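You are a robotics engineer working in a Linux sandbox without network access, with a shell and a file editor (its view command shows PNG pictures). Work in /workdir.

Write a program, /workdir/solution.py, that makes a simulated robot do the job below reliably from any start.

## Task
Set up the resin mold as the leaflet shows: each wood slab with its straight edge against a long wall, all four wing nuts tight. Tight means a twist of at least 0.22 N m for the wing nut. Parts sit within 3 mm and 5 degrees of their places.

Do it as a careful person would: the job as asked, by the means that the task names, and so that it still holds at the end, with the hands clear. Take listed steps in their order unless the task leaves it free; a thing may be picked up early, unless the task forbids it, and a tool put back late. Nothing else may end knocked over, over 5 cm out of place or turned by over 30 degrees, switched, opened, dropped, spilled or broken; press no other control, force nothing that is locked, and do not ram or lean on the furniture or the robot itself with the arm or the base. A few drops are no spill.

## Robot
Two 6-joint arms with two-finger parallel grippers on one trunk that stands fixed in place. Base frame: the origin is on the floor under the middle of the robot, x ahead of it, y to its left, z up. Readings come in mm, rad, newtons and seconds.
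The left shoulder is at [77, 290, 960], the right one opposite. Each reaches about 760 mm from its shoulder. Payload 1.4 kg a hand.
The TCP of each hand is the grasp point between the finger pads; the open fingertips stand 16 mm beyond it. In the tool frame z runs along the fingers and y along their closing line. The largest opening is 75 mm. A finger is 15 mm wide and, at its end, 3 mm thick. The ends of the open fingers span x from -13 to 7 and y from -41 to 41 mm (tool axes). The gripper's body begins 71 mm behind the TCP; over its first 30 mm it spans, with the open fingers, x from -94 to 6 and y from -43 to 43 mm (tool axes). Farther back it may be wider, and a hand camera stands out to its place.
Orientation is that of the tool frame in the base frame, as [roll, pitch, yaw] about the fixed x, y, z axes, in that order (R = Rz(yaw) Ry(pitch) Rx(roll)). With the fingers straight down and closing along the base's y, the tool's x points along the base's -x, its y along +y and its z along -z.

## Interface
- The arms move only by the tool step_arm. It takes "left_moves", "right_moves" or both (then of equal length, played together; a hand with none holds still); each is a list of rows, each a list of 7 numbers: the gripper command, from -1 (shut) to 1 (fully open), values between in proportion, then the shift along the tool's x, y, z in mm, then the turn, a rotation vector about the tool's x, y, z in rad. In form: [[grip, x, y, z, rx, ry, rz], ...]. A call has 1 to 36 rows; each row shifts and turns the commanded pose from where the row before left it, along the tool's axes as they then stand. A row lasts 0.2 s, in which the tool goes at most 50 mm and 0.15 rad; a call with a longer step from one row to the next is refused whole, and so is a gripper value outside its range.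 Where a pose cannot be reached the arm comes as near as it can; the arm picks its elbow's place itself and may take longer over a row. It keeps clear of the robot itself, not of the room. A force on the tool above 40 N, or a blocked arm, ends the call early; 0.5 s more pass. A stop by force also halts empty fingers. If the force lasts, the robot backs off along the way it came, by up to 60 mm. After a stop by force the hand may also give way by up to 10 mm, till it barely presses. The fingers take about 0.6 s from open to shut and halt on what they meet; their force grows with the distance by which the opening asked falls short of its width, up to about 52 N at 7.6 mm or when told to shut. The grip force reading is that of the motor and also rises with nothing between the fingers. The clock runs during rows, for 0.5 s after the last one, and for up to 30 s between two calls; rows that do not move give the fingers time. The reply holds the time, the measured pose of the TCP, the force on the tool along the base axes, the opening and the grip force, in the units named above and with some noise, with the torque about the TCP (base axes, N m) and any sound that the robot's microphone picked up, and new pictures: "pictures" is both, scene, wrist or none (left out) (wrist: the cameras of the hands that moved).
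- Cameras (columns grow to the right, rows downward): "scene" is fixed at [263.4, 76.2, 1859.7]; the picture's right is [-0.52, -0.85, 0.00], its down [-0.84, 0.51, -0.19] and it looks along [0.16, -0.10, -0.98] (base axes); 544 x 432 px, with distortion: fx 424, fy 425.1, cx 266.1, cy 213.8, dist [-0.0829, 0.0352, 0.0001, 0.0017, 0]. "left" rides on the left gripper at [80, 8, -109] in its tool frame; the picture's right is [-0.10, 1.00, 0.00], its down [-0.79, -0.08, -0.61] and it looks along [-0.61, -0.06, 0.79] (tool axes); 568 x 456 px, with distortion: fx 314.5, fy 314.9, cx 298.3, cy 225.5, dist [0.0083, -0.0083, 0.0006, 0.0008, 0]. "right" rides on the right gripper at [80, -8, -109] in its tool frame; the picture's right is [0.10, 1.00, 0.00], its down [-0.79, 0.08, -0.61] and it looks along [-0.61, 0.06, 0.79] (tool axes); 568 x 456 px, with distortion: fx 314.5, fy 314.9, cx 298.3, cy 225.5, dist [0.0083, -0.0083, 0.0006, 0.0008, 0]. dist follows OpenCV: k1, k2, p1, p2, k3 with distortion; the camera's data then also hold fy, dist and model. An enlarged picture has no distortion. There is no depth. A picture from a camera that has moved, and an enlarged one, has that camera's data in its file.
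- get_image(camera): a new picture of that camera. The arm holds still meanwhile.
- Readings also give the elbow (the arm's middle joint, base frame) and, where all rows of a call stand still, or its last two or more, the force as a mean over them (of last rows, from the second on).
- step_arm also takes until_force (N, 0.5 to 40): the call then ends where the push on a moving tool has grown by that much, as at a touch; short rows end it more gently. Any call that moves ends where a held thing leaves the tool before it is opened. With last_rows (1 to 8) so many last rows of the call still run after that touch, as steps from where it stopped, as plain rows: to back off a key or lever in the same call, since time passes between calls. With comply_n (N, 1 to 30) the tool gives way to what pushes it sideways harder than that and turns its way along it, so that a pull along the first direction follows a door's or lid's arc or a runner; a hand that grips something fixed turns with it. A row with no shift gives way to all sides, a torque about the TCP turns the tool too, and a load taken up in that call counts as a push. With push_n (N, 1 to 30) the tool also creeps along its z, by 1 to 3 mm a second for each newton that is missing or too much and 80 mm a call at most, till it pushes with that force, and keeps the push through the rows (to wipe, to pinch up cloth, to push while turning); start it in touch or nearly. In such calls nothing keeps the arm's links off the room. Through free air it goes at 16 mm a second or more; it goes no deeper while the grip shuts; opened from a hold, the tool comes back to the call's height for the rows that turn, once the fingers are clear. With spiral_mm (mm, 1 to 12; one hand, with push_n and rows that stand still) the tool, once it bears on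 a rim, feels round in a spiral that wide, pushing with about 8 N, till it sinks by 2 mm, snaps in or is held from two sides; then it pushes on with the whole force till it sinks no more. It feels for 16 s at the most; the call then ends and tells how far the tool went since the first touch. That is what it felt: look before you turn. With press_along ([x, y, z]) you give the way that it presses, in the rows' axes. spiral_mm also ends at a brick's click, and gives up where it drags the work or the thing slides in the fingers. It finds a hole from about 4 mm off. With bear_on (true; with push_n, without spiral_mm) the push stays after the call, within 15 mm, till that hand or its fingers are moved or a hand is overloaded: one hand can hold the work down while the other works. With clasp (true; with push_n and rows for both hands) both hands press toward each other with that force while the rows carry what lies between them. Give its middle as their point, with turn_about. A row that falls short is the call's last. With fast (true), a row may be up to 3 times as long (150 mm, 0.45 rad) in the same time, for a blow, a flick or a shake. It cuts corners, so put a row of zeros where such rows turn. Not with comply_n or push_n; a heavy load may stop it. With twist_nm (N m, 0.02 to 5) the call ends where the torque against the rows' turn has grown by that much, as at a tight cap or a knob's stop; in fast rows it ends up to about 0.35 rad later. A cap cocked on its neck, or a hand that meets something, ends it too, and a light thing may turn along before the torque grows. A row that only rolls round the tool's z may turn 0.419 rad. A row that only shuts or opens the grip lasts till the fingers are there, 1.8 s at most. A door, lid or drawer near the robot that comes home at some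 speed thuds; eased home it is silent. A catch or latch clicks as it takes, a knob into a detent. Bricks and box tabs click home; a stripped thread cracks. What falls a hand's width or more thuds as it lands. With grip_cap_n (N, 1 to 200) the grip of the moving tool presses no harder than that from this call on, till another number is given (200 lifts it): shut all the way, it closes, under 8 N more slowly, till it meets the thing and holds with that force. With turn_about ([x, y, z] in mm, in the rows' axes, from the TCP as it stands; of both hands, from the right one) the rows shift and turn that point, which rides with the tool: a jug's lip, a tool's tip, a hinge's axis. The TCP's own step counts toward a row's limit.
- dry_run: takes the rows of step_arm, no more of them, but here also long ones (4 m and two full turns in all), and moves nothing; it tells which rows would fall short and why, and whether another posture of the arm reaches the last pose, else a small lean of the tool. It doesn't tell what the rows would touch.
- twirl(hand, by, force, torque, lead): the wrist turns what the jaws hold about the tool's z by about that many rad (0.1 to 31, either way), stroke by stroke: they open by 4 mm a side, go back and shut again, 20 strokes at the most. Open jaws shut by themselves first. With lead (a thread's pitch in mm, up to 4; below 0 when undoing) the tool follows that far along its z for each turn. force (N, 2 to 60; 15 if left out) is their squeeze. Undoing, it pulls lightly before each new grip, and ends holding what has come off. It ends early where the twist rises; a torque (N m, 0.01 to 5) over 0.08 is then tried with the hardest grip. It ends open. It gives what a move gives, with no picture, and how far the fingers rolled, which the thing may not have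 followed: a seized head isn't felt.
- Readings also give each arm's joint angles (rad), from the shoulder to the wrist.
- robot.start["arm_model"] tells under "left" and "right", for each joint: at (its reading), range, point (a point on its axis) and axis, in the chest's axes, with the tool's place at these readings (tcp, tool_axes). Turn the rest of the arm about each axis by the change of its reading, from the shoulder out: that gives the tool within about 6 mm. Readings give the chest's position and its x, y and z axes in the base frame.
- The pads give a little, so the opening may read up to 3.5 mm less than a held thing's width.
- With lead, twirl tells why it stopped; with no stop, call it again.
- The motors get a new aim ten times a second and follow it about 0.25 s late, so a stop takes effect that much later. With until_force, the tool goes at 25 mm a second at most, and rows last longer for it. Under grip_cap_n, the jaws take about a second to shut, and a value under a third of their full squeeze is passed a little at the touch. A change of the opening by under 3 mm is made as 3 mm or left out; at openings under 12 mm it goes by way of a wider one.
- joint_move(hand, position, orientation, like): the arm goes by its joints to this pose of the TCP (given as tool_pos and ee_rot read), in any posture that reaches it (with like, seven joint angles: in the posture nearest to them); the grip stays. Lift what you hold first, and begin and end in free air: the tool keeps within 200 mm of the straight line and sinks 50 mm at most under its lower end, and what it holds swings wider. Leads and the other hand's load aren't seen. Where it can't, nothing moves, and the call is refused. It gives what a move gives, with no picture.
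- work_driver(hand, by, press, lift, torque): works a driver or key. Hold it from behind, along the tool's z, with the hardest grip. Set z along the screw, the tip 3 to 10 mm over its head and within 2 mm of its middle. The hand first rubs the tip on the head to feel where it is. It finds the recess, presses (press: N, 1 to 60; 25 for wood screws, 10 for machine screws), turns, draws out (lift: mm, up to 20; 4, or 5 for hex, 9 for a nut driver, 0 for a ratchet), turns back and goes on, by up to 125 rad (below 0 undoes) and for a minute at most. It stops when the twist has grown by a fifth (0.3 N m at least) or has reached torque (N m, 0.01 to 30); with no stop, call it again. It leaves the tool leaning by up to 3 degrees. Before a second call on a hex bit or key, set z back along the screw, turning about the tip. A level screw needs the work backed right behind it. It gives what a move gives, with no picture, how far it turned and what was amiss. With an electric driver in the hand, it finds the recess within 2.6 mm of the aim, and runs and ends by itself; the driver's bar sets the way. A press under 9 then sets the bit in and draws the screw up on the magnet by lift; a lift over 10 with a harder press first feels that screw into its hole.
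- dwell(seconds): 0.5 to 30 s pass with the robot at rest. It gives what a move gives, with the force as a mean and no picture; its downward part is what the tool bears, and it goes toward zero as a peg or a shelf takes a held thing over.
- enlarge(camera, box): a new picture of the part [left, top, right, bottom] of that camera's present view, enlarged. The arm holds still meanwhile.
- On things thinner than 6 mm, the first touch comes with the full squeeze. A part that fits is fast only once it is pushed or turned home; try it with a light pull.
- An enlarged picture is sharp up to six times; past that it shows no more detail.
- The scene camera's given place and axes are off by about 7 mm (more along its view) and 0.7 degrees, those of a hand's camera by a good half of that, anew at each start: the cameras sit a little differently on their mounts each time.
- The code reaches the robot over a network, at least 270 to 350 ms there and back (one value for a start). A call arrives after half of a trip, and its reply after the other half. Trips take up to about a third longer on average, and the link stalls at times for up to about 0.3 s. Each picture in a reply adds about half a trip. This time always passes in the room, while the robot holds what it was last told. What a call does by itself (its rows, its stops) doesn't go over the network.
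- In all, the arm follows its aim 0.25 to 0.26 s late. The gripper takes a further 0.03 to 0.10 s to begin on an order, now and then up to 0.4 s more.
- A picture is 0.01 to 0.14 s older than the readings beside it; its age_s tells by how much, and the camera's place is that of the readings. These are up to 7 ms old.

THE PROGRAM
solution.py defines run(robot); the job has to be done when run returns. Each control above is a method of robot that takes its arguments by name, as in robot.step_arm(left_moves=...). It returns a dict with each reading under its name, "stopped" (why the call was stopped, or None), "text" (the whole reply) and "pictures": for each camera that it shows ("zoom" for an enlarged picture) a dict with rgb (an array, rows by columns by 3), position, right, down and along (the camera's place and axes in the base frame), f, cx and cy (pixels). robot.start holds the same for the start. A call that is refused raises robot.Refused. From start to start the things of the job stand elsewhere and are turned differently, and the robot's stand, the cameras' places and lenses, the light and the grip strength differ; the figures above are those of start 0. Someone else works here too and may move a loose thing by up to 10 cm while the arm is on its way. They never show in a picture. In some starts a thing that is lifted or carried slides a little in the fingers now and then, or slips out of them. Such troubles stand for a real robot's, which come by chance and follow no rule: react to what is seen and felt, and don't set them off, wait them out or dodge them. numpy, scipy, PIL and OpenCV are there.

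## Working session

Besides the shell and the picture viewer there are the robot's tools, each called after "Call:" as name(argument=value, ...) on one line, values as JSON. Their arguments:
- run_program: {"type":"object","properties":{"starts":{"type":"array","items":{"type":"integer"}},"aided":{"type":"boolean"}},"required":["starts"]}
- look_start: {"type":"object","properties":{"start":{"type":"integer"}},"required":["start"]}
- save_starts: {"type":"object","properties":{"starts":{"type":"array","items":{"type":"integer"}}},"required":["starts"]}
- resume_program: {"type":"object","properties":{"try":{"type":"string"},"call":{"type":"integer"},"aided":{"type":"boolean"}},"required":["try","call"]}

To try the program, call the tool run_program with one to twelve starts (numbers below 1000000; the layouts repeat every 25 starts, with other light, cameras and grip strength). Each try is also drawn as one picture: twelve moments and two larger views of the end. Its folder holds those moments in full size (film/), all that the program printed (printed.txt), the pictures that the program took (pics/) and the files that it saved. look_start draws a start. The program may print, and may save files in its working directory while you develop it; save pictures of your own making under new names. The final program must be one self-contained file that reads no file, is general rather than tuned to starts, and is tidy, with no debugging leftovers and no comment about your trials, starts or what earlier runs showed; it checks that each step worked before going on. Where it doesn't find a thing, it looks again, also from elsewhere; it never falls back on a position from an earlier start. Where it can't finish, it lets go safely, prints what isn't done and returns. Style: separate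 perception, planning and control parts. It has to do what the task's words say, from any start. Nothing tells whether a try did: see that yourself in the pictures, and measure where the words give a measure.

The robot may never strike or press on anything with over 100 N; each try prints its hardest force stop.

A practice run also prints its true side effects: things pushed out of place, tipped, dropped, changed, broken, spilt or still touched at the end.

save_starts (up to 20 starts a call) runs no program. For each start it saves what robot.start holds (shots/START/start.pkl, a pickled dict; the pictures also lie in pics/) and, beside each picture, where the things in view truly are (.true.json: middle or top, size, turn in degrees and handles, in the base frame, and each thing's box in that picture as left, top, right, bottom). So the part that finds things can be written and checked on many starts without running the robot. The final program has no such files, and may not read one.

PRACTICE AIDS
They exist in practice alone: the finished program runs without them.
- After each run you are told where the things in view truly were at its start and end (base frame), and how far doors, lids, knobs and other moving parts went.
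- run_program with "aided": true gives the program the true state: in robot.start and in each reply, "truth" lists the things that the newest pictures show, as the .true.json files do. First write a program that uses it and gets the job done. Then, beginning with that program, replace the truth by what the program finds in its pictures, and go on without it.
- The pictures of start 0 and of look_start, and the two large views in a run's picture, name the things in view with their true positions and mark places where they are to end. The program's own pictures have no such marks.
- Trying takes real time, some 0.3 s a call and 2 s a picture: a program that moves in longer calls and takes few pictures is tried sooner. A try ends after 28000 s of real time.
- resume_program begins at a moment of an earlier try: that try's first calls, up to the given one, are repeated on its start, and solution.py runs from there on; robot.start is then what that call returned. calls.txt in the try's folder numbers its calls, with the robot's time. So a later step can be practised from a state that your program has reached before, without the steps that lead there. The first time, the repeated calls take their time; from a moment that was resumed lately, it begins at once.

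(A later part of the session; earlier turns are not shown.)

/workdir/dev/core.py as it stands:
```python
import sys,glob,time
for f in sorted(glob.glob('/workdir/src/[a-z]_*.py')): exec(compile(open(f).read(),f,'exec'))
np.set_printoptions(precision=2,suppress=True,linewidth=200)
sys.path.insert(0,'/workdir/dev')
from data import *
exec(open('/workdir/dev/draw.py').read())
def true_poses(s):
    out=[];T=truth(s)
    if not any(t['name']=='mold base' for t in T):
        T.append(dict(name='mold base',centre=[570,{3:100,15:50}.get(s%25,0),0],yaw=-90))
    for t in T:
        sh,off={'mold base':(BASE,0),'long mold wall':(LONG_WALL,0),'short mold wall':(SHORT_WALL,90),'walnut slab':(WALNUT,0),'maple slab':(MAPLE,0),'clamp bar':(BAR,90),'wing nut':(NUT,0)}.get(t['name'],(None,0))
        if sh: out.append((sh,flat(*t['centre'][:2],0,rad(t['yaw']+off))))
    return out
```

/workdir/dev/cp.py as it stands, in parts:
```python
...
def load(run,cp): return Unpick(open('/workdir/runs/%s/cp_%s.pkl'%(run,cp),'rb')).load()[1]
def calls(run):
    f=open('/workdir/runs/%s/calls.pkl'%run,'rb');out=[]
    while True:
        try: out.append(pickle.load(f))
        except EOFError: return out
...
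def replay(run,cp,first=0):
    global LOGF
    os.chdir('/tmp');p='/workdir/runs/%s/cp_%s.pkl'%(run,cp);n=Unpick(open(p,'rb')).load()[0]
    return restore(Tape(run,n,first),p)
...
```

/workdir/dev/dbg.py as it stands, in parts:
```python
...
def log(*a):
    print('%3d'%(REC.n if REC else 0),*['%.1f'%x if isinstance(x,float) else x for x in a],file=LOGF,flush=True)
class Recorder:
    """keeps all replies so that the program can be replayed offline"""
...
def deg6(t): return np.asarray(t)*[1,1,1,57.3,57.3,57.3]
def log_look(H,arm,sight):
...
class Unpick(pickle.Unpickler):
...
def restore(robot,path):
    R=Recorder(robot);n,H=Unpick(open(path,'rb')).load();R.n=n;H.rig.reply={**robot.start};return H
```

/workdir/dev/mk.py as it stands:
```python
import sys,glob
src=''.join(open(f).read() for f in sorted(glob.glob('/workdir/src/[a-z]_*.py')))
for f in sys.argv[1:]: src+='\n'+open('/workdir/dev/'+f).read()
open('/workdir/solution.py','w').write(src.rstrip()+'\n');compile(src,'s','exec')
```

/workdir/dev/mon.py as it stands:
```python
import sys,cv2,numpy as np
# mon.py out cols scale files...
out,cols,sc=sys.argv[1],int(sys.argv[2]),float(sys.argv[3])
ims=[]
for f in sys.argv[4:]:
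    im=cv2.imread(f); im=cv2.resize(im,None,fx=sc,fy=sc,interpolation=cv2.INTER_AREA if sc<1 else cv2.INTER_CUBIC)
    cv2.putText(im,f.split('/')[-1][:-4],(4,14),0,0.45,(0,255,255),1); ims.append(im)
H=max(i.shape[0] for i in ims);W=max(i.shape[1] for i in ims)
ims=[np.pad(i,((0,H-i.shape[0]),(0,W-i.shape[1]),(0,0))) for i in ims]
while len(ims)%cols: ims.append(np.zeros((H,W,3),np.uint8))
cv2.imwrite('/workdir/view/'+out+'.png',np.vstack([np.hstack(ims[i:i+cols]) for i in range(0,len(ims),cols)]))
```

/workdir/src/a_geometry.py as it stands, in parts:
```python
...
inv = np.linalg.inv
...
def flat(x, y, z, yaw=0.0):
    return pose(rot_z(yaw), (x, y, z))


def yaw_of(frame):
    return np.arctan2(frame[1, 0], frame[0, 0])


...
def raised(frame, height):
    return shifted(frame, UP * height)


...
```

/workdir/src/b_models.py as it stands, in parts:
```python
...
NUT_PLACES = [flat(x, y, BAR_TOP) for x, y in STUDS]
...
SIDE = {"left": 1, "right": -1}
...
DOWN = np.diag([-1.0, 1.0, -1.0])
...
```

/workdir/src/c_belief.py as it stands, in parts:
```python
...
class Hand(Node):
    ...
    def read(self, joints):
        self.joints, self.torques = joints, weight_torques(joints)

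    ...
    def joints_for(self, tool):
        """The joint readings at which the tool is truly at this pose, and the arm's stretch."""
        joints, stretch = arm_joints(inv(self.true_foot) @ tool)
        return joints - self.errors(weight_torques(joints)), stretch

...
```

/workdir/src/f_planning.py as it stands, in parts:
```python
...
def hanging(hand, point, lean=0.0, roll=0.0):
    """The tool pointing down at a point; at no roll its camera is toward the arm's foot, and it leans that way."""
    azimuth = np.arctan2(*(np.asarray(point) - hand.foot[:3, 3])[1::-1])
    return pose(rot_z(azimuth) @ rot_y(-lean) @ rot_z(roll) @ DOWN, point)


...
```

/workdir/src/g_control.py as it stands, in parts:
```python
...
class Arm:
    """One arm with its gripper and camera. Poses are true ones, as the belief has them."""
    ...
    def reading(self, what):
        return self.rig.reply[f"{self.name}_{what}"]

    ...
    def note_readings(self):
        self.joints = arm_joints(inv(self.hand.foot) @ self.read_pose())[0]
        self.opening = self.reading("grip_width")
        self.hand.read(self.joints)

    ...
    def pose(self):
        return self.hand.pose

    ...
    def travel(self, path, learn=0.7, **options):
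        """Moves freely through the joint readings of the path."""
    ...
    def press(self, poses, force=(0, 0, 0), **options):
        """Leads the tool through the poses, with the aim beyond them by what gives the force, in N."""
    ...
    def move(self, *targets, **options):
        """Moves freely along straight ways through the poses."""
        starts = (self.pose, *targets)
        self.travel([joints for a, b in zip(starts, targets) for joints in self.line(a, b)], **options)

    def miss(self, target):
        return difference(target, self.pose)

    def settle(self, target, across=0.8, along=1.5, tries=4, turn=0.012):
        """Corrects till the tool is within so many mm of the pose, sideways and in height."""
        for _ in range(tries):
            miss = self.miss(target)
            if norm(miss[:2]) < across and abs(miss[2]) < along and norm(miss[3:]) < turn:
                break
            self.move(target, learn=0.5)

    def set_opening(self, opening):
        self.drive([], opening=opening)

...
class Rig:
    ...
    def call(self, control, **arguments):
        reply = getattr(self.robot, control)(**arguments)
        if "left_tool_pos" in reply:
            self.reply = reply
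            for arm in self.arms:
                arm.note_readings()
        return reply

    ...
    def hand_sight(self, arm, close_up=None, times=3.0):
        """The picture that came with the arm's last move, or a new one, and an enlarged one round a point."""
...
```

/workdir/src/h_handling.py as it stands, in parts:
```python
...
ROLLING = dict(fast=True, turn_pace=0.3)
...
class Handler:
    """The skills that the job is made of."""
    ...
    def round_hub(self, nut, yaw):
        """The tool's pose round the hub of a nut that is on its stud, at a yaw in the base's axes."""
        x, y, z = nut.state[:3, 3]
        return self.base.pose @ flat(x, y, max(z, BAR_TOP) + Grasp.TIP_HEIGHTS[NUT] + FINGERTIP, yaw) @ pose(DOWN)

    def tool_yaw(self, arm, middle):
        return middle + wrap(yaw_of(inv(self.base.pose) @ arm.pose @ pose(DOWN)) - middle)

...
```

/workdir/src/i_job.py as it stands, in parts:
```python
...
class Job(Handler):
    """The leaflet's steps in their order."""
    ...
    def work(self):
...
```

```bash
cd /workdir && cat > /tmp/a.py <<'EOF'
exec(open('/workdir/dev/cp.py').read())
c=calls('017_start2')
for j in list(range(483,495)):
    n,k,d=c[j]
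    if 'left_tool_pos' in d: print(j,len(k.get('left_moves',[])),d['left_tool_pos'],np.array(d['left_ee_rot']),np.array(d['left_joint angles']),d['left_wrist_force'],d['clock'])
print(c[490][2]['text'])
EOF
python /tmp/a.py; python dev/mon.py out 2 0.33 runs/017_start2/ov/{487,503,535,590}.jpg; ls runs/017_start2/ov | tail -50 | tr '\n' ' '
```

```text
483 13 [522.9, 242.8, 819.2] [ 3.1 -0.  -1.9] [0.  1.  0.  0.9 1.2 1.6 1.2] [1.1, 0.2, 4.1] 1160.0
484 13 [522.5, 245.1, 814.3] [ 3.1 -0.  -1.9] [0.  1.  0.  1.  1.2 1.6 1.2] [1.9, 0.3, -0.4] 1163.6
485 13 [533.1, 238.5, 824.4] [3.1 0.  1.2] [ 0.2  0.9  0.   1.2  1.1  1.6 -1.7] [2.2, 0.0, 1.9] 1167.0
486 10 [525.6, 240.5, 819.5] [ 3.1 -0.  -1.9] [0.  1.  0.  1.  1.2 1.6 1.3] [-3.3, 0.6, -0.3] 1170.0
488 1 [520.5, 241.2, 809.3] [ 3.1 -0.  -1.9] [0.  1.  0.  1.  1.2 1.6 1.3] [-3.4, 0.2, 0.8] 1173.7
489 1 [526.4, 241.2, 812.9] [ 3.1 -0.  -1.9] [0.  1.  0.  0.9 1.2 1.6 1.3] [1.1, -1.1, -0.2] 1174.9
490 13 [535.1, 238.5, 824.1] [3.1 0.  1.2] [ 0.2  0.9  0.   1.2  1.1  1.6 -1.7] [-0.2, -0.6, 3.3] 1178.7
491 10 [526.5, 241.0, 810.0] [ 3.1 -0.  -1.9] [0.  1.  0.  1.  1.2 1.6 1.3] [1.2, -0.5, 0.1] 1181.9
492 1 [522.0, 241.8, 811.9] [ 3.1 -0.  -1.9] [0.  1.  0.  0.9 1.2 1.6 1.3] [-3.4, 0.9, -0.7] 1182.9
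493 1 [524.4, 241.5, 811.4] [ 3.1 -0.  -1.9] [0.  1.  0.  0.9 1.2 1.6 1.3] [-0.3, 0.2, -0.4] 1184.0
494 13 [536.8, 238.8, 825.2] [3.1 0.  1.2] [ 0.2  0.9  0.   1.2  1.1  1.6 -1.7] [-0.5, 0.1, 2.6] 1187.9
clock: 1178.7
left_tool_pos: [535.1, 238.5, 824.1]
left_ee_rot: [3.136, 0.005, 1.215]
left_wrist_force: [-0.2, -0.6, 3.3]
left_ft_torque: [-0.08, 0.07, 0.02]
left_grip_width: 16.8
left_finger_force: 54.1
left_joint angles: [0.218, 0.89, 0.0, 1.166, 1.08, 1.566, -1.709]
left_elbow: [280.0, 251.1, 1126.0]
right_tool_pos: [194.6, -447.5, 934.2]
right_ee_rot: [-3.112, 0.002, 2.292]
right_wrist_force: [0.5, -0.1, 0.6]
right_ft_torque: [0.0, 0.02, 0.01]
right_grip_width: 51.8
right_finger_force: 0.1
right_joint angles: [-0.813, -0.093, 0.0, 2.096, 1.136, 1.6, 0.035]
right_elbow: [56.9, -297.1, 1223.1]
left joints allow a turn about the tool's z of: [0.175, -3.84]
chest position: [0.2, 0.2, 959.9]
chest axes: [[1.0, 0.0, 0.0], [0.0, 1.0, 0.0], [0.0, 0.0, 1.0]]
338.jpg 347.jpg 360.jpg 363.jpg 368.jpg 369.jpg 374.jpg 377.jpg 382.jpg 383.jpg 384.jpg 385.jpg 386.jpg 390.jpg 406.jpg 426.jpg 433.jpg 454.jpg 457.jpg 463.jpg 464.jpg 469.jpg 472.jpg 476.jpg 477.jpg 478.jpg 479.jpg 480.jpg 481.jpg 487.jpg 503.jpg 533.jpg 542.jpg 551.jpg 560.jpg 568.jpg 578.jpg 590.jpg 592.jpg 603.jpg 605.jpg 614.jpg 616.jpg 621.jpg 626.jpg 635.jpg 637.jpg 649.jpg 650.jpg 663.jpg [ WARN:0@0.059] global loadsave.cpp:275 findDecoder imread_('runs/017_start2/ov/535.jpg'): can't open/read file: check file path/integrity
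Traceback (most recent call last):
  File "/workdir/dev/mon.py", line 6, in <module>
    im=cv2.imread(f); im=cv2.resize(im,None,fx=sc,fy=sc,interpolation=cv2.INTER_AREA if sc<1 else cv2.INTER_CUBIC)
                         ~~~~~~~~~~^^^^^^^^^^^^^^^^^^^^^^^^^^^^^^^^^^^^^^^^^^^^^^^^^^^^^^^^^^^^^^^^^^^^^^^^^^^^^^^
cv2.error: OpenCV(4.12.0) /io/opencv/modules/imgproc/src/resize.cpp:4208: error: (-215:Assertion failed) !ssize.empty() in function 'resize'
```

```bash
cd /workdir && cat > /tmp/a.py <<'EOF'
exec(open('/workdir/dev/cp.py').read())
import sys
H=replay(sys.argv[1],sys.argv[2]);W=H.world;lo,hi=map(int,sys.argv[3:5])
d0=Arm.drive
def drive(s,*a,**k):
    j=s.joints;d0(s,*a,**k)
    if lo<=REC.n: print(REC.n,'moved',(1000*(s.joints-j)).round(),'aim-j',(1000*(s.aim-s.joints)).round(),'sag',(1000*s.sag).round(),'stuck',(1000*s.stuck).round())
    if REC.n>=hi: raise SystemExit
Arm.drive=drive
np.set_printoptions(formatter={'float':lambda x:'%4d'%x})
H.work()
EOF
python /tmp/a.py 017_start2 16 476 498;python /tmp/a.py 017_start2 14 328 337; python /tmp/a.py 017_start3 16 424 434
```

```text
476 moved [   1  -22  -54   93    1   -6] aim-j [  -6  -66   74  -39    0  -12] sag [  -5  -30   60  -30    1  -13] stuck [  -1  -12   -7    6    0   -5]
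477 moved [ 775 -112   -2  107    4 -308] aim-j [   2  -33   18   -9  -12  -24] sag [  -5  -47   75  -40    0   -9] stuck [   4  -12   -7    6   -4   -5]
478 moved [  -2    9   10  -36   -9   -6] aim-j [  -4    1   19  -13   -8  -23] sag [  -2  -28   40  -22   -5  -16] stuck [  -2   12   -7   -6   -4   -5]
479 moved [   0    9    2   12   -5   -3] aim-j [  -2    3    9   -6   -6  -24] sag [  -2  -20   33  -15   -4  -17] stuck [   0   12   -7    6   -4   -5]
480 moved [   2    3   -3    1    6    0] aim-j [   0    2    7   -7    0  -23] sag [  -2  -14   24  -13   -3  -18] stuck [   3   12   -7    6    4   -5]
481 moved [   2    8  -15    0   -2    0] aim-j [   2   -4   16  -15   -9  -24] sag [  -3  -12   19  -13   -3  -18] stuck [   4   12   -7    1   -4   -5]
482 moved [   3   -1   20  -21   -8    4] aim-j [   2    0   36  -32    8  -18] sag [  -2  -14   21  -14   -4  -19] stuck [   4   -4    7   -6   -4    5]
483 moved [   1   -1    1   -3    0  -10] aim-j [   3   -5   36  -29   16  -13] sag [  -2  -14   21  -14   -4  -19] stuck [   4   -9    7   -6    4    5]
484 moved [   2   -6   29  -28    8    3] aim-j [   1   -5   12   -4    9  -15] sag [  -2  -14   21  -14   -4  -19] stuck [   4  -12    7   -6    4    5]
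485 moved [-194 -136  205 -136    4 -2950] aim-j [  -2    3   33   25    1  -23] sag [  -2  -14   21  -14   -4  -19] stuck [  -1  -12    7   -6   -4   -5]
486 moved [ 176  116 -193  121   20 2969] aim-j [   3   -9   16    0    0  -16] sag [  -2  -14   21  -14   -4  -19] stuck [   4  -12    7   -6    4    5]
488 moved [   1   32  -15   26    1   30] aim-j [   4    5    1   -4   -1  -15] sag [  -1   -2   12    0   -4  -20] stuck [   4   12   -7    6    4    5]
489 moved [   0    2  -20   -2    0    2] aim-j [   4  -13   19  -19   -5  -19] sag [   0   -5   10   -5   -5  -20] stuck [   4   -2   -7   -6    1    4]
490 moved [-178 -141  215 -141  -18 -3003] aim-j [   1   18   27   24   -4  -21] sag [   0   -8   18   -9   -5  -21] stuck [  -1  -12    7   -6   -4   -5]
491 moved [ 177  135 -194  111   17 2961] aim-j [   4  -10    3   14   -2  -16] sag [   0   -8   18   -9   -5  -21] stuck [   4  -12    7   -6    4    5]
492 moved [   2   13  -29   46   -1    1] aim-j [   3    8    2    0   -3  -17] sag [   1   -1    3   11   -6  -21] stuck [   4   12   -7    6    3    5]
493 moved [  -1   -1    2  -12    2    0] aim-j [   1   -3   17   -8   -4  -20] sag [   0   -3    6    3   -6  -22] stuck [   1    2    7   -6    3    3]
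494 moved [-177 -143  209 -139  -15 -2962] aim-j [   0   19   29   27   -8  -23] sag [   0   -4    8    0   -7  -22] stuck [  -1  -12    7   -6   -4   -5]
495 moved [ 178  129 -188  111   11 2964] aim-j [   3   -4    0   15    0  -18] sag [   0   -4    8    0   -7  -22] stuck [   4  -12    7   -6    4    5]
496 moved [  -3   25  -33   45    0   -2] aim-j [   3    4    9   -3    1  -22] sag [   0    4   -3   15   -5  -23] stuck [   1   12   -7    6    4    1]
497 moved [   2   -6   20  -21    1    0] aim-j [   4  -21   12   -6    1  -21] sag [   1   -2    7    3   -4  -23] stuck [   4  -12    7   -6    4    2]
498 moved [-176 -134  194 -139  -12 -2963] aim-j [  -1    5   34   29   -5  -23] sag [   1   -5    6    1   -4  -23] stuck [  -1  -12    7   -6   -4   -5]
328 moved [ 271   16  -33   11    9 2864] aim-j [   4  -15    9   -2    5   -5] sag [   0   -6    6    0    0  -10] stuck [   4  -12    7   -6    4    5]
330 moved [-265  -18   30   -6   -7 -2861] aim-j [  -5  -16   15   -7  -10  -20] sag [   0   -4    3    3    0  -10] stuck [  -4  -12    7   -6   -4   -5]
331 moved [ 273   17  -26    4    8 2877] aim-j [   2  -14    6    0    4   -5] sag [   0   -4    3    3    0  -10] stuck [   4  -12    7   -6    4    5]
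332 moved [-274  -16   20    4  -16 -2874] aim-j [  -4  -15   20  -15   -2  -23] sag [  -1   -3    0    5    0  -10] stuck [  -4  -12    7   -6   -4   -5]
333 moved [ 274   21  -26    2   12 2869] aim-j [   1  -15    9   -5    7   -7] sag [  -1   -3    0    5    0  -10] stuck [   4  -12    7   -6    4    5]
334 moved [-275  -19   27   -5  -11 -2868] aim-j [  -4  -16   21  -17   -1  -25] sag [  -2   -3    2    2    2  -12] stuck [  -4  -12    7   -6   -4   -5]
335 moved [ 273   16  -23   -2   19 2866] aim-j [   3  -12    7   -3    2   -8] sag [  -2   -3    2    2    2  -12] stuck [   4  -12    7   -6    4    5]
336 moved [-272  -18   29   -6  -19 -2872] aim-j [  -4  -10   14  -10   -3  -21] sag [  -1   -1    0    3   -1  -12] stuck [  -4  -12    7   -6   -4   -5]
337 moved [ 272   25  -34    7   14 2873] aim-j [   3  -14   11   -5    3  -12] sag [  -1   -1    0    3   -1  -12] stuck [   4  -12    7   -6    4    5]
424 moved [   2   16   14  -27    4    1] aim-j [   1    0   17   -7    0   -8] sag [  -1   -4   -2    1   -3  -12] stuck [   4    0    7   -4   -4    5]
425 moved [-197   45  -82   44   -1 -2933] aim-j [  -3  -28   36  -25   -1  -28] sag [  -1   -4   -2    1   -3  -12] stuck [  -4  -12    7   -6    3   -5]
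426 moved [ 188  -49   87  -53    4 2966] aim-j [   3  -23   15   -4    1  -11] sag [  -1   -4   -2    1   -3  -12] stuck [   4  -12    7   -6    4    5]
428 moved [   8   -2   -2   19   -2  -28] aim-j [   1  -22   12   -5    4  -19] sag [  -1   -9    5    1   -3  -15] stuck [   4  -12    5    6    4   -5]
429 moved [  -3    0   -2  -11    3    0] aim-j [   0  -24   16  -13    2  -15] sag [  -1  -10    6   -5   -2  -15] stuck [   0  -12    7   -6    4   -2]
430 moved [-187   39  -68   33   -7 -2944] aim-j [  -2  -21   28  -20    1  -24] sag [  -1  -11    8   -6   -2  -14] stuck [  -4  -12    7   -6    2   -5]
431 moved [ 191  -39   70  -41    5 2958] aim-j [   1  -26   21  -10    4  -11] sag [  -1  -11    8   -6   -2  -14] stuck [   4  -12    7   -6    4    5]
432 moved [  -4  -11   23   -6    1   -1] aim-j [  -4  -16    3    4    4  -16] sag [  -2  -13   12   -4   -1  -15] stuck [  -3  -12    7    0    4    0]
433 moved [-189   53  -97   52   -5 -2957] aim-j [  -1  -21   31  -21    4  -25] sag [  -1   -8    4    0    0  -15] stuck [  -4  -12    7   -6    4   -5]
434 moved [ 192  -48   91  -57    4 2947] aim-j [   0  -16    0    6    6   -5] sag [  -1   -8    4    0    0  -15] stuck [   4  -12    7   -6    4    5]
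```

```bash
cd /workdir && python dev/mon.py out 2 0.36 runs/017_start2/ov/{338,487,503,533,560,590}.jpg
```

```text
(no output)
```

View /workdir/view/out.png

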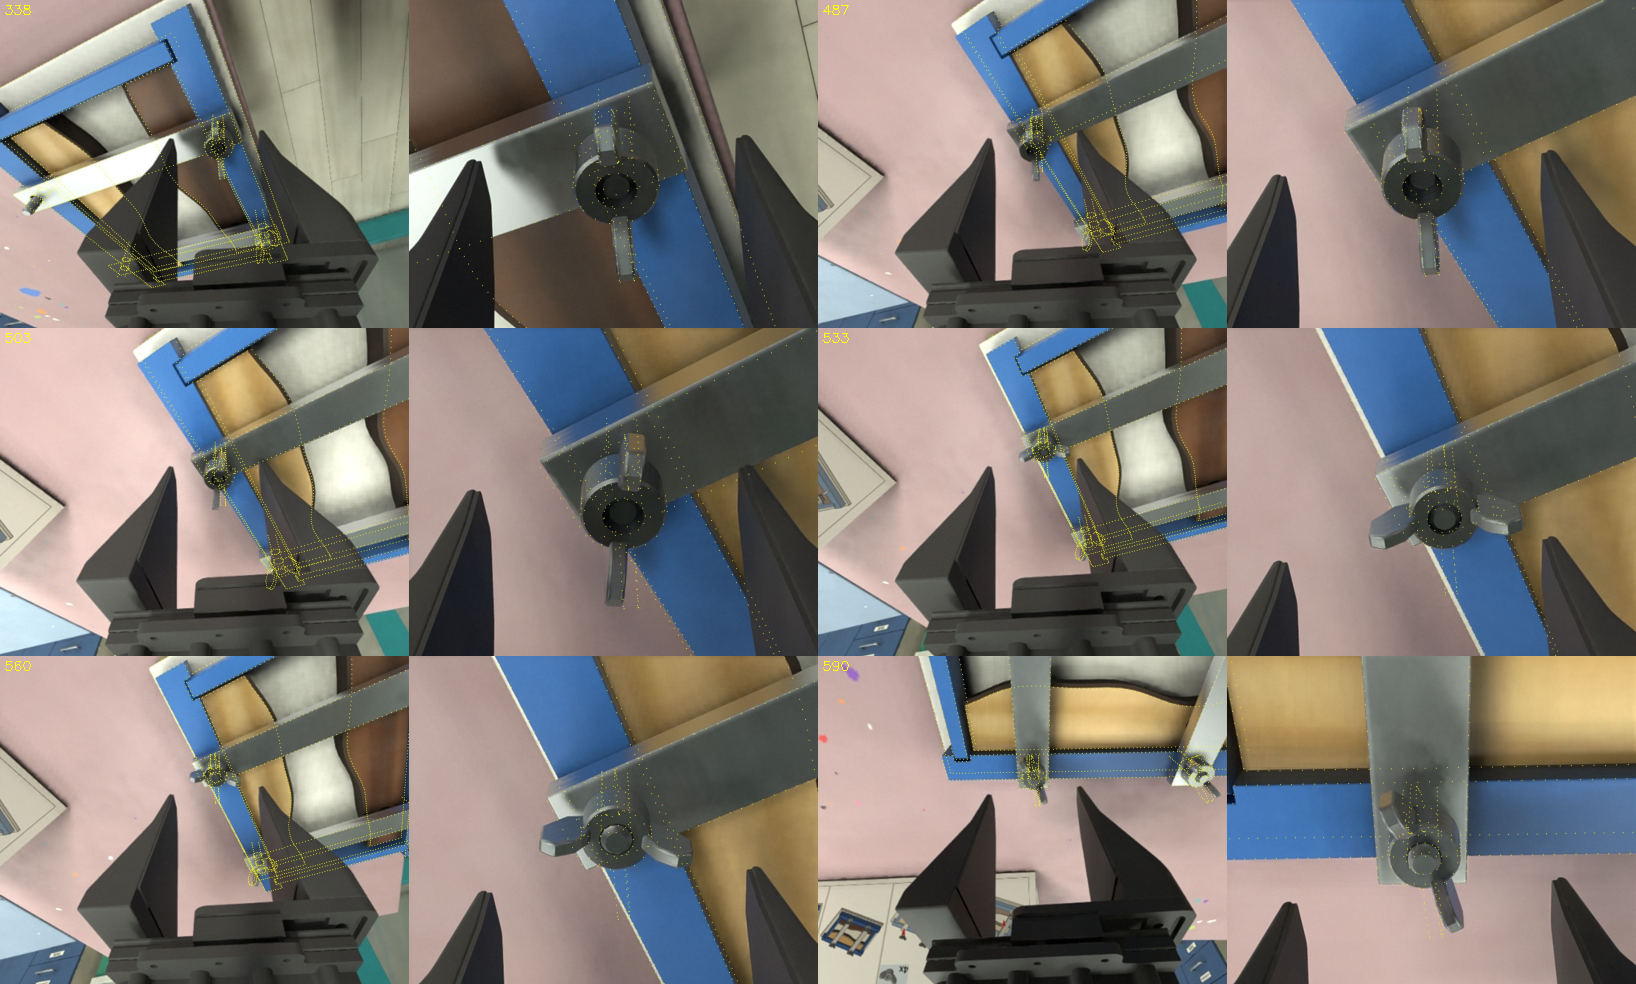

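```bash
cd /workdir && cat > /tmp/a.py <<'EOF'
exec(open('/workdir/dev/cp.py').read())
np.set_printoptions(formatter={'float':lambda x:'%4d'%x})
for r in ('017_start2','017_start3'):
  for cp in ('01','13','15','16','17'):
    H=load(r,cp);h=H.arms[0].hand;s=h.state
    print(r,cp,s[:3]*10,s[3:6]*1000,s[6:12]*1000,s[12:18]*1000,H.arms[0].camera.state[:3,3]*10)
c=calls('017_start2');H=load('017_start2','16');h=H.arms[0].hand
for j in list(range(484,492))+list(range(506,530)):
    n,k,d=c[j]
    if 'left_tool_pos' in d:
        H.rig.reply=d;H.arms[0].note_readings();T=inv(H.base.pose@NUT_PLACES[3])@h.pose@pose(DOWN)
        print(j,T[:3,3]*10,T[:2,2]*1000,int(np.degrees(yaw_of(T))),d['left_grip_width'],np.array(d['left_wrist_force'])*10,np.array(d['left_ft_torque'])*100)
EOF
python /tmp/a.py
```

```text
017_start2 01 [ -69   10    5] [   0  -17    0] [ -11   -3    8  -65  -10  -33] [   0    0    2    9    5    0] [ 779   59 -1068]
017_start2 13 [ -92    6   10] [   0  -22    0] [ -10   14   -1  -65  -11  -33] [   0    0    1   11   34    0] [ 778   60 -1069]
017_start2 15 [ -91    9   10] [   0  -20    0] [ -10   12    0  -64  -10  -33] [   0    0    1   12   33    0] [ 778   61 -1067]
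017_start2 16 [ -92    9    9] [  -1  -20    0] [ -10   12    0  -64  -10  -32] [   0    0    1   13   34    0] [ 778   61 -1067]
017_start2 17 [ -93   10   10] [  -1  -21    0] [ -10   14    0  -64  -10  -32] [   0    0    0   13   34    0] [ 778   62 -1068]
017_start3 01 [ -10    5    2] [   0   -4    0] [ -17   -4    0  -33   43   48] [   0    0    2    9    5    0] [ 767   54 -1044]
017_start3 13 [ -11   -7   -5] [  -3   -4    0] [ -15   -9    0  -29   44   48] [   0    1    0   12   31    0] [ 768   53 -1045]
017_start3 15 [ -10   -8   -4] [  -4   -3    0] [ -15  -10    2  -29   45   48] [   0    1    0   13   32    0] [ 768   53 -1044]
017_start3 16 [ -11   -9   -4] [  -4   -3    0] [ -15  -11    2  -29   46   48] [   0    1    0   14   31    0] [ 768   53 -1044]
017_start3 17 [ -13   -8   -4] [  -4   -3    0] [ -15  -11    2  -29   46   48] [   0    1    0   14   31    0] [ 768   54 -1044]
484 [ -29  -11  249] [ -18    2] 157 16.8 [  19    3   -4] [   0   -5    1]
485 [  70  113  366] [ -25  -59] -22 16.9 [  22    0   19] [   1    8    3]
486 [  19   18  304] [   3  -21] 157 53.9 [ -33    6   -3] [   1    2    0]
488 [  12  -30  197] [   7   19] 159 53.9 [ -34    2    8] [   0   -3    0]
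489 [  12   27  236] [   6    0] 159 53.9 [  11  -11   -2] [  -1    2    2]
490 [  70  133  363] [ -21  -60] -22 16.8 [  -2   -6   33] [  -8    7    2]
491 [  14   28  207] [   5  -13] 157 53.8 [  12   -5    1] [   1    2   -4]
506 [  52  133  297] [ -20  -51] -23 16.0 [  22  -10   50] [ -10   13    5]
507 [  12   25  188] [   7   -5] 156 53.9 [  16    8  -13] [   0    1   -2]
508 [  11  -33  275] [   9    6] 156 53.9 [ -27    5    6] [   1    0   -2]
509 [   8   -7  153] [   5   18] 156 53.9 [ -11   -2    9] [   1    4   -1]
510 [  18  -17  160] [   6   33] 124 15.8 [  52   13   46] [  -9    9   -7]
511 [  20    3  174] [   3    0] 114 15.8 [  53   -8   32] [  11   40    5]
512 [  17    0  165] [   5    8] 103 15.8 [  -9    1   32] [   2   -3    4]
513 [  19    5  166] [   2    3] 93 15.8 [  32  -10   59] [   7   18    3]
514 [  19   21  171] [   5   -4] 83 15.8 [  39  -13   50] [  10   37    6]
515 [   7   -3  150] [   3    7] 73 15.8 [ -31   -2   40] [  17  -38   10]
516 [  22   18  181] [  -1   -4] 63 15.8 [ -40    3    5] [  17  -51    7]
517 [  18   -5  168] [   2    0] 52 15.8 [   1  -16   -3] [   0  -37   10]
518 [  24   -9  170] [   7    5] 41 15.8 [  38  -27   30] [  17   19    7]
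519 [  12  -18  165] [   8    9] 31 16.0 [  17  -17   35] [  16  -31    8]
520 [  16  -22  164] [   9    9] 21 16.0 [   6  -12   23] [  10  -48   14]
521 [  23  -23  162] [  12   13] 12 16.0 [   4   -4   43] [  -1  -76   16]
522 [  16  -28  157] [   8   12] 2 16.0 [ -21  -19   33] [  14  -76   19]
523 [  23  -28  160] [   9   12] -8 16.0 [   4   -5   32] [   1  -38   12]
524 [   1  -29  159] [   9   15] -18 16.0 [ -23   -6   15] [  10  -71   17]
525 [ -57   -3  155] [  23   -4] 161 54.0 [  12   13    8] [  -2   -6  -12]
526 [ -52  -91  134] [  26   49] 161 54.0 [  -3   39   17] [   0    3   -9]
527 [ -50  -88  131] [  24   44] 161 54.0 [ -23   24  -15] [   1   -4   -9]
528 [ 186  -21  189] [ -49    3] 18 0.0 [  -7    4   -1] [  -3    1    0]
529 [ 258   15  201] [ -77   -7] 17 0.0 [  -2   -5   -2] [   3    3   -1]
```

```bash
cd /workdir && cat > /tmp/a.py <<'EOF'
exec(open('/workdir/dev/cp.py').read())
c=calls('017_start2');print(c[0][2]['arm_model']['left'] if 0 else [j['range'] for j in c[0][2]['arm_model']['left']['joints']] if 'joints' in c[0][2]['arm_model']['left'] else c[0][2]['arm_model']['left'].keys())
for r in (2,3,8,10):
  c=calls('017_start%d'%r)
  print(r,sorted({round(d[h+'_joint angles'][6],2) for n,k,d in c for h in SIDE if k.get('twist_nm') and h+'_moves' in k and not d['stopped']}))
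c=calls('017_start2');print(c[484][2]['left_joint angles'],c[485][2]['left_joint angles']);print(np.array(c[485][1]['left_moves']).round(2))
EOF
python /tmp/a.py
cat > dev/x7.py <<'EOF'
def run(robot):
    J=Job(Recorder(robot));arm=J.arms[0]
    def T(yaw): return flat(524,243,830,yaw)@pose(DOWN)
    ahead=yaw_of(hanging(arm.hand,(524,243,830))@pose(DOWN))
    def show(tag,t): log(tag,deg6(arm.miss(t)),np.array(arm.reading('joint angles'))*57.3,(arm.aim-arm.joints)*1000)
    arm.travel([arm.hand.joints_for(raised(T(ahead+1.3),60))[0]]);arm.move(T(ahead+1.3));arm.settle(T(ahead+1.3));show('start',T(ahead+1.3))
    for fast in (1,0):
      for end in (-1.6,-1.8,-2.0):
        arm.press([T(ahead+y) for y in np.linspace(1.3,end,12)[1:]],**(ROLLING if fast else {}));show('end %d %.2f'%(fast,end),T(ahead+end))
        J.rig.call('dwell',seconds=1);show('  later',T(ahead+end))
        arm.press([T(ahead+y) for y in np.linspace(end,1.3,12)[1:]],**(ROLLING if fast else {}));show('back',T(ahead+1.3))
EOF
python dev/mk.py dbg.py x7.py
```

```text
dict_keys(['at', 'range', 'point', 'axis', 'slides', 'tcp', 'tool_axes'])
2 [-1.72, -1.71, -1.7, -1.69, -1.49, -1.48, -1.47, -1.46]
3 [-1.57, -1.56, -1.55, -1.44, -1.43]
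8 [1.52, 1.53, 1.54, 1.55, 1.59, 1.6]
10 [-1.52, -1.51, -1.47, -1.46, -1.45]
[0.024, 1.019, 0.0, 0.972, 1.213, 1.559, 1.244] [0.218, 0.883, 0.0, 1.178, 1.075, 1.562, -1.707]
[[-1.   0.   0.   0.  -0.   0.  -0. ]
 [-1.   7.2 -0.8  3.9 -0.  -0.   0.3]
 [-1.  -0.1 -0.5 -0.8  0.  -0.   0.3]
 [-1.  -0.1 -0.4 -0.6  0.  -0.   0.3]
 [-1.  -0.1 -0.3 -0.4  0.  -0.   0.3]
 [-1.   0.  -0.2 -0.2  0.  -0.   0.3]
 [-1.  -2.4 -0.2 -7.4 -0.  -0.   0.3]
 [-1.   0.5 -0.3  0.3  0.  -0.   0.3]
 [-1.   0.6 -0.4  0.5  0.  -0.   0.3]
 [-1.   0.6 -0.5  0.7  0.   0.   0.3]
 [-1.   0.5 -0.6  0.8  0.   0.   0.3]
 [-1.   0.4 -0.7  0.8  0.   0.   0.3]
 [-1.   1.4 -0.7  0.9  0.  -0.   0.3]]
```

Call:
run_program(starts=[2])

```text
start 2: the program ran to its end; ended at 86 s after 24 calls; force stops 0; side effects: none; picture: runs/018_start2/film.png
truly, at the start (base frame, mm): long mold wall middle [520.0, 285.0, 753.0], turned -4.0 degrees; short mold wall middle [395.0, 167.0, 753.0], turned -141.0 degrees; walnut slab middle [559.0, -103.0, 749.0], turned 2.0 degrees; clamp bar middle [591.0, 407.0, 749.0], turned 99.0 degrees; long mold wall middle [540.0, 344.0, 753.0], turned -4.0 degrees; short mold wall middle [412.0, 1.0, 753.0], turned 3.0 degrees; maple slab middle [489.0, -178.0, 749.0], turned 3.0 degrees; clamp bar middle [671.0, 533.0, 749.0], turned 51.0 degrees; wing nut middle [443.0, -273.0, 750.0], turned 85.0 degrees; wing nut middle [549.0, -246.0, 750.0], turned 160.0 degrees; wing nut middle [511.0, -355.0, 750.0], turned -36.0 degrees; wing nut middle [570.0, -330.0, 750.0], turned 92.0 degrees; mold base middle [570.0, 100.0, 772.0], turned -90.0 degrees
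truly, at the end (base frame, mm): long mold wall middle [520.0, 285.0, 753.0], turned -4.0 degrees; short mold wall middle [395.0, 167.0, 753.0], turned -141.0 degrees; walnut slab middle [559.0, -103.0, 749.0], turned 2.0 degrees; clamp bar middle [591.0, 407.0, 749.0], turned 99.0 degrees; long mold wall middle [540.0, 344.0, 753.0], turned -4.0 degrees; short mold wall middle [412.0, 1.0, 753.0], turned 3.0 degrees; maple slab middle [489.0, -178.0, 749.0], turned 3.0 degrees; clamp bar middle [671.0, 533.0, 749.0], turned 51.0 degrees; wing nut middle [443.0, -273.0, 750.0], turned 85.0 degrees; wing nut middle [549.0, -246.0, 750.0], turned 160.0 degrees; wing nut middle [511.0, -355.0, 750.0], turned -36.0 degrees; wing nut middle [570.0, -330.0, 750.0], turned 92.0 degrees; mold base middle [570.0, 100.0, 772.0], turned -90.0 degrees; mold leaflet middle [808.0, 33.0, 873.0], turned -86.0 degrees
```

```bash
cd /workdir && cat runs/018_start2/log.txt
```

```text
  6 start [ 4.7 -1.4  2.1  0.  -1.1 -0.1] [ 1.8 54.2  0.  60.3 66.5 89.9 69.4] [-2.2 -7.5 -4.4 -3.5 -0.5 -4. ]
  7 end 1 -1.60 [-1.7  2.2  0.9  0.3  0.5  0.2] [ 12.6  50.4   0.   66.8  62.   89.7 -86.4] [ -3.7 -12.2  -5.6   5.3  -1.7  -4.4]
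  8   later [-1.6  2.5  0.5  0.2  0.5  0.3] [ 12.6  50.4   0.   66.8  62.   89.7 -86.4] [ -2.7 -11.5  -5.4   4.3  -2.7  -4.4]
  9 back [-0.3  1.2  2.2 -0.1  0.2  0.3] [ 2.1 54.2  0.  60.2 65.3 90.  69.3] [  3.9 -15.1  -5.4   0.6   0.3   6. ]
 10 end 1 -1.80 [-0.8  3.2  1.9  0.2  0.   0.1] [ 12.7  48.6   0.   70.3  60.8  89.7 -97.7] [ -1.  -20.4   4.9  -5.8  -3.8  -9.1]
 11   later [-0.8  3.2  2.   0.2  0.   0.1] [ 12.7  48.6   0.   70.3  60.8  89.6 -97.6] [ -1.  -20.5   4.7  -5.5  -3.8  -9.1]
 12 back [-0.5  0.3  3.4 -0.2  0.2  0. ] [ 2.  54.2  0.  60.4 65.  90.1 69.4] [  2.2 -15.8  -8.8   5.   -0.7   3.6]
 13 end 1 -2.00 [-4.7  2.7 -1.4  0.5  0.9  0.2] [  12.2   46.2    0.    74.    58.5   89.5 -109.6] [  2.4 -15.3   8.4   2.2  -1.6  -4.6]
 14   later [-4.6  2.5 -1.2  0.6  0.9  0.2] [  12.1   46.2    0.    74.    58.6   89.5 -109.6] [  1.4 -15.5   8.4   1.8   0.3  -3.5]
 15 back [-1.4  0.9  1.1 -0.1  0.3 -0.1] [ 2.1 54.   0.  60.2 65.2 90.1 69.5] [  2.9 -14.5  -2.1  -0.3   0.4   0.9]
 16 end 0 -1.60 [-2.5  2.9 -0.3  0.4  0.5  0.2] [ 12.5  50.6   0.   66.3  62.3  89.5 -86.4] [ -3.3 -15.2   5.1  -2.3  -1.4  -5.8]
 17   later [-2.3  3.  -0.1  0.5  0.5  0.2] [ 12.5  50.6   0.   66.3  62.3  89.5 -86.3] [ -3.4 -14.5   3.1  -1.   -0.4  -5.8]
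 18 back [-3.2  0.9 -0.2 -0.1  0.6 -0. ] [ 2.1 54.2  0.  59.7 65.3 90.1 69.5] [  2.9 -16.    6.3  -1.7   0.2   2. ]
 19 end 0 -1.80 [-2.7  3.6 -0.9  0.4  0.7 -0.1] [ 12.6  48.2   0.   70.4  60.4  89.5 -97.5] [ -1.6 -13.7   4.1   0.2  -2.2 -11.6]
 20   later [-2.6  3.6 -0.9  0.4  0.7 -0.1] [ 12.6  48.2   0.   70.4  60.4  89.5 -97.5] [ -1.5 -13.2   3.3   0.5  -2.2 -11.6]
 21 back [-3.2  0.8  0.1 -0.2  0.6 -0. ] [ 2.1 54.1  0.  59.7 65.3 90.3 69.6] [  3.4 -16.5   6.4  -1.5  -2.    1.4]
 22 end 0 -2.00 [-2.9  2.6 -0.3  0.3  0.6  0. ] [  12.2   46.3    0.    74.    58.9   89.6 -109.4] [  3.7 -16.    5.5  -1.   -3.1  -7.8]
 23   later [-2.8  2.6 -0.3  0.2  0.5  0. ] [  12.2   46.3    0.    74.    58.9   89.6 -109.4] [  4.  -17.5   8.2  -4.1  -3.7  -8.1]
 24 back [-3.3  1.1 -0.5 -0.2  0.6  0.2] [ 2.2 54.3  0.  59.3 65.6 90.2 69.5] [  4.1 -17.1  10.   -4.5  -2.    3.8]
```

```bash
cd /workdir && cat >> dev/dbg.py <<'EOF'
class TapeThenLive:
    """recorded replies up to a call, then the live robot"""
    def __init__(s,robot,run,first,last):
        s.r=robot;s.Refused=robot.Refused;s.i=first;s.last=last;s.c={};f=open('/workdir/runs/%s/calls.pkl'%run,'rb')
        for i in range(last+1):
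            x=pickle.load(f)
            if i>=first: s.c[i]=x
        s.start=s.decode(s.c[first][2])
    def decode(s,d): return {**d,'pictures':{c:{**p,'rgb':cv2.imdecode(p['rgb'],1)} for c,p in d.get('pictures',{}).items()}}
    def __getattr__(s,name):
        def f(**k):
            s.i+=1
            if s.i>s.last: return getattr(s.r,name)(**k)
            assert s.c[s.i][0]==name;return s.decode(s.c[s.i][2])
        return f
def restore_to(robot,run,cp,call):
    p='/workdir/runs/%s/cp_%s.pkl'%(run,cp);n=Unpick(open(p,'rb')).load()[0]
    return restore(TapeThenLive(robot,run,n,call),p)
EOF
cat > dev/x8.py <<'EOF'
def stroke(self,arm,nut,middle):
    def show(tag):
        T=inv(self.base.pose@NUT_PLACES[3])@arm.pose@pose(DOWN)
        log(tag,T[:3,3],T[:2,2]*1000,np.degrees(yaw_of(T)),arm.opening,np.array(arm.reading('wrist_force')),np.array(arm.reading('ft_torque'))*100,(arm.aim-arm.joints)*1000)
        sight=self.rig.hand_sight(arm);log_look(self,arm,sight)
    first,last=self.tool_yaw(arm,middle),middle-np.pi/2
    for a,b in ((0,.5),(.5,.75),(.75,.88),(.88,1)):
        arm.press([self.round_hub(nut,first+(last-first)*s) for s in np.linspace(a,b,5)[1:]],(0,0,-1.5),twist_nm=.3,**ROLLING);show('to %.2f'%b)
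    self.rig.call('dwell',seconds=1);show('dwell')
    arm.set_opening(54);show('open')
    raise SystemExit
Handler.stroke=stroke
def run(robot):
    try: restore_to(robot,'017_start2','16',484).work()
    except SystemExit: pass
EOF
python dev/mk.py dbg.py x8.py
```

```text
(no output)
```

Call:
resume_program(try="017_start2", call=484)

```text
start 2: the program ran to its end; ended at 1184 s after 12 calls; force stops 0; side effects: none; picture: runs/019_start2/film.png
truly, at the start (base frame, mm): long mold wall middle [520.0, 285.0, 753.0], turned -4.0 degrees; short mold wall middle [395.0, 167.0, 753.0], turned -141.0 degrees; walnut slab middle [559.0, -103.0, 749.0], turned 2.0 degrees; clamp bar middle [591.0, 407.0, 749.0], turned 99.0 degrees; long mold wall middle [540.0, 344.0, 753.0], turned -4.0 degrees; short mold wall middle [412.0, 1.0, 753.0], turned 3.0 degrees; maple slab middle [489.0, -178.0, 749.0], turned 3.0 degrees; clamp bar middle [671.0, 533.0, 749.0], turned 51.0 degrees; wing nut middle [443.0, -273.0, 750.0], turned 85.0 degrees; wing nut middle [549.0, -246.0, 750.0], turned 160.0 degrees; wing nut middle [511.0, -355.0, 750.0], turned -36.0 degrees; wing nut middle [570.0, -330.0, 750.0], turned 92.0 degrees; mold base middle [570.0, 100.0, 772.0], turned -90.0 degrees
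truly, at the end (base frame, mm): long mold wall middle [356.0, 298.0, 768.0], turned -89.0 degrees; short mold wall middle [437.0, 415.0, 768.0], turned -89.0 degrees; walnut slab middle [392.0, 297.0, 764.0], turned -89.0 degrees; clamp bar middle [439.0, 239.0, 782.0], turned 91.0 degrees; long mold wall middle [519.0, 300.0, 768.0], turned 91.0 degrees; short mold wall middle [440.0, 182.0, 768.0], turned -89.0 degrees; maple slab middle [485.0, 300.0, 764.0], turned 91.0 degrees; clamp bar middle [437.0, 360.0, 782.0], turned 91.0 degrees; wing nut middle [356.0, 358.0, 801.0], turned 68.0 degrees; wing nut middle [357.0, 238.0, 801.0], turned -137.0 degrees; wing nut middle [518.0, 360.0, 801.0], turned 48.0 degrees; wing nut middle [519.0, 240.0, 808.0], turned -109.0 degrees; mold base middle [438.0, 299.0, 772.0], turned -89.0 degrees; mold leaflet middle [808.0, 33.0, 873.0], turned -86.0 degrees
```

```bash
cd /workdir; tail -n 13 runs/019_start2/log.txt; ls runs/019_start2/ov
```

```text
484   work [ 1.8  0.7 -5.3 -0.4 -0.3  0.1]
485 to 0.50 [ -0.2 -13.2   8.4] [11.2 78.6] 67.7 16.8 [ 3.3  0.2 -3.2] [ 8. 18.  4.] [ -2.7 -94.1  91.8 -92.7  -5.5 -31.9]
486    look l 802 0.94 
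487 to 0.75 [ 9.3 31.5 53.4] [ -48.  -147.4] 21.6 16.9 [2.5 0.7 4.2] [-17.  16.   2.] [ -5.8  30.9  47.3  67.6   2.7 -16.9]
488    look l 802 0.94 
489 to 0.88 [ 2.4 -0.1 24.4] [-5.3  2.3] -0.8 16.7 [ 2.9 -1.6  0.2] [12.  7.  6.] [ -2.7 -25.4  34.2 -19.6  -1.2 -30.5]
490    look l 802 0.94 
491 to 1.00 [ 1.6 -1.1 24.1] [-1.3  3.2] -22.3 16.7 [2.1 0.1 1.2] [-9.  6.  3.] [  4.2 -23.2  28.2 -15.3  -4.4 -32.5]
492    look l 802 0.94 
493 dwell [ 1.6 -1.2 24. ] [-3.   3.9] -22.4 16.7 [ 2.4 -0.6  1.1] [2. 9. 1.] [  3.5 -22.7  27.1 -15.   -2.6 -29.7]
494    look l 802 0.94 
495 open [ 1.1 -0.9 23.9] [-2.4  4.7] -22.7 53.8 [ 1.9 -0.4 -1.1] [2. 0. 0.] [  2.4 -24.   29.  -16.6  -3.1 -24.6]
496    look l 802 0.94 
457.jpg
463.jpg
464.jpg
469.jpg
472.jpg
476.jpg
477.jpg
478.jpg
479.jpg
480.jpg
481.jpg
486.jpg
488.jpg
490.jpg
492.jpg
494.jpg
496.jpg
```

```bash
cd /workdir && python dev/mon.py out 3 0.45 runs/019_start2/ov/{486,488,490}.jpg; cat > /tmp/a.py <<'EOF'
exec(open('/workdir/dev/cp.py').read())
c=calls('019_start2')
for n,k,d in c[-12:-7]:
    if 'left_tool_pos' in d: print(n,d['clock'],d['left_tool_pos'],d['left_ee_rot'],d['left_joint angles'],d['left_elbow'])
    else: print(n,d['text'][:300])
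    if 'left_moves' in k: print(np.array(k['left_moves']).round(2))
EOF
python /tmp/a.py
```

```text
step_arm 1172.1 [507.0, 242.0, 800.7] [-3.12, -0.143, 2.794] [0.15, 1.323, 0.0, 0.457, 1.504, 1.578, -0.194] [333.0, 258.9, 1025.1]
[[-1.   4.2 -0.8  1.7 -0.  -0.   0.2]
 [-1.   2.9 -0.9  1.8 -0.  -0.   0.2]
 [-1.   0.4 -0.5 -0.6  0.   0.   0.2]
 [-1.  -0.5 -0.1 -0.4  0.  -0.   0.2]
 [-1.   0.5 -0.1 -0.4  0.  -0.   0.2]
 [-1.  -0.6 -0.1 -0.2  0.  -0.   0.2]
 [-1.  -0.4 -0.2 -3.8  0.  -0.   0.2]
 [-1.  -2.  -0.1 -3.7  0.  -0.   0.2]]
get_image taken
step_arm 1174.5 [551.4, 233.3, 840.7] [3.072, 0.063, 1.993] [0.202, 1.03, 0.0, 0.834, 1.185, 1.56, -0.942] [301.0, 250.1, 1096.0]
[[-1.   0.3 -1.1  0.4  0.   0.   0.2]
 [-1.   0.4 -0.3  0.3  0.  -0.   0.2]
 [-1.   0.4 -0.4  0.4  0.  -0.   0.2]
 [-1.   0.4 -0.4  0.5  0.  -0.   0.2]]
get_image taken
step_arm 1176.7 [519.2, 240.7, 813.3] [-3.078, -0.016, 1.597] [0.22, 0.988, 0.0, 1.033, 1.183, 1.571, -1.325] [295.1, 247.1, 1104.9]
[[ -1.    4.8  -4.2  10.3   0.    0.    0.1]
 [ -1.   -2.6   4.5 -10.3  -0.   -0.    0.1]
 [ -1.    0.1  -0.3   0.3   0.   -0.    0.1]
 [ -1.    0.1  -0.3   0.3   0.   -0.    0.1]]
```

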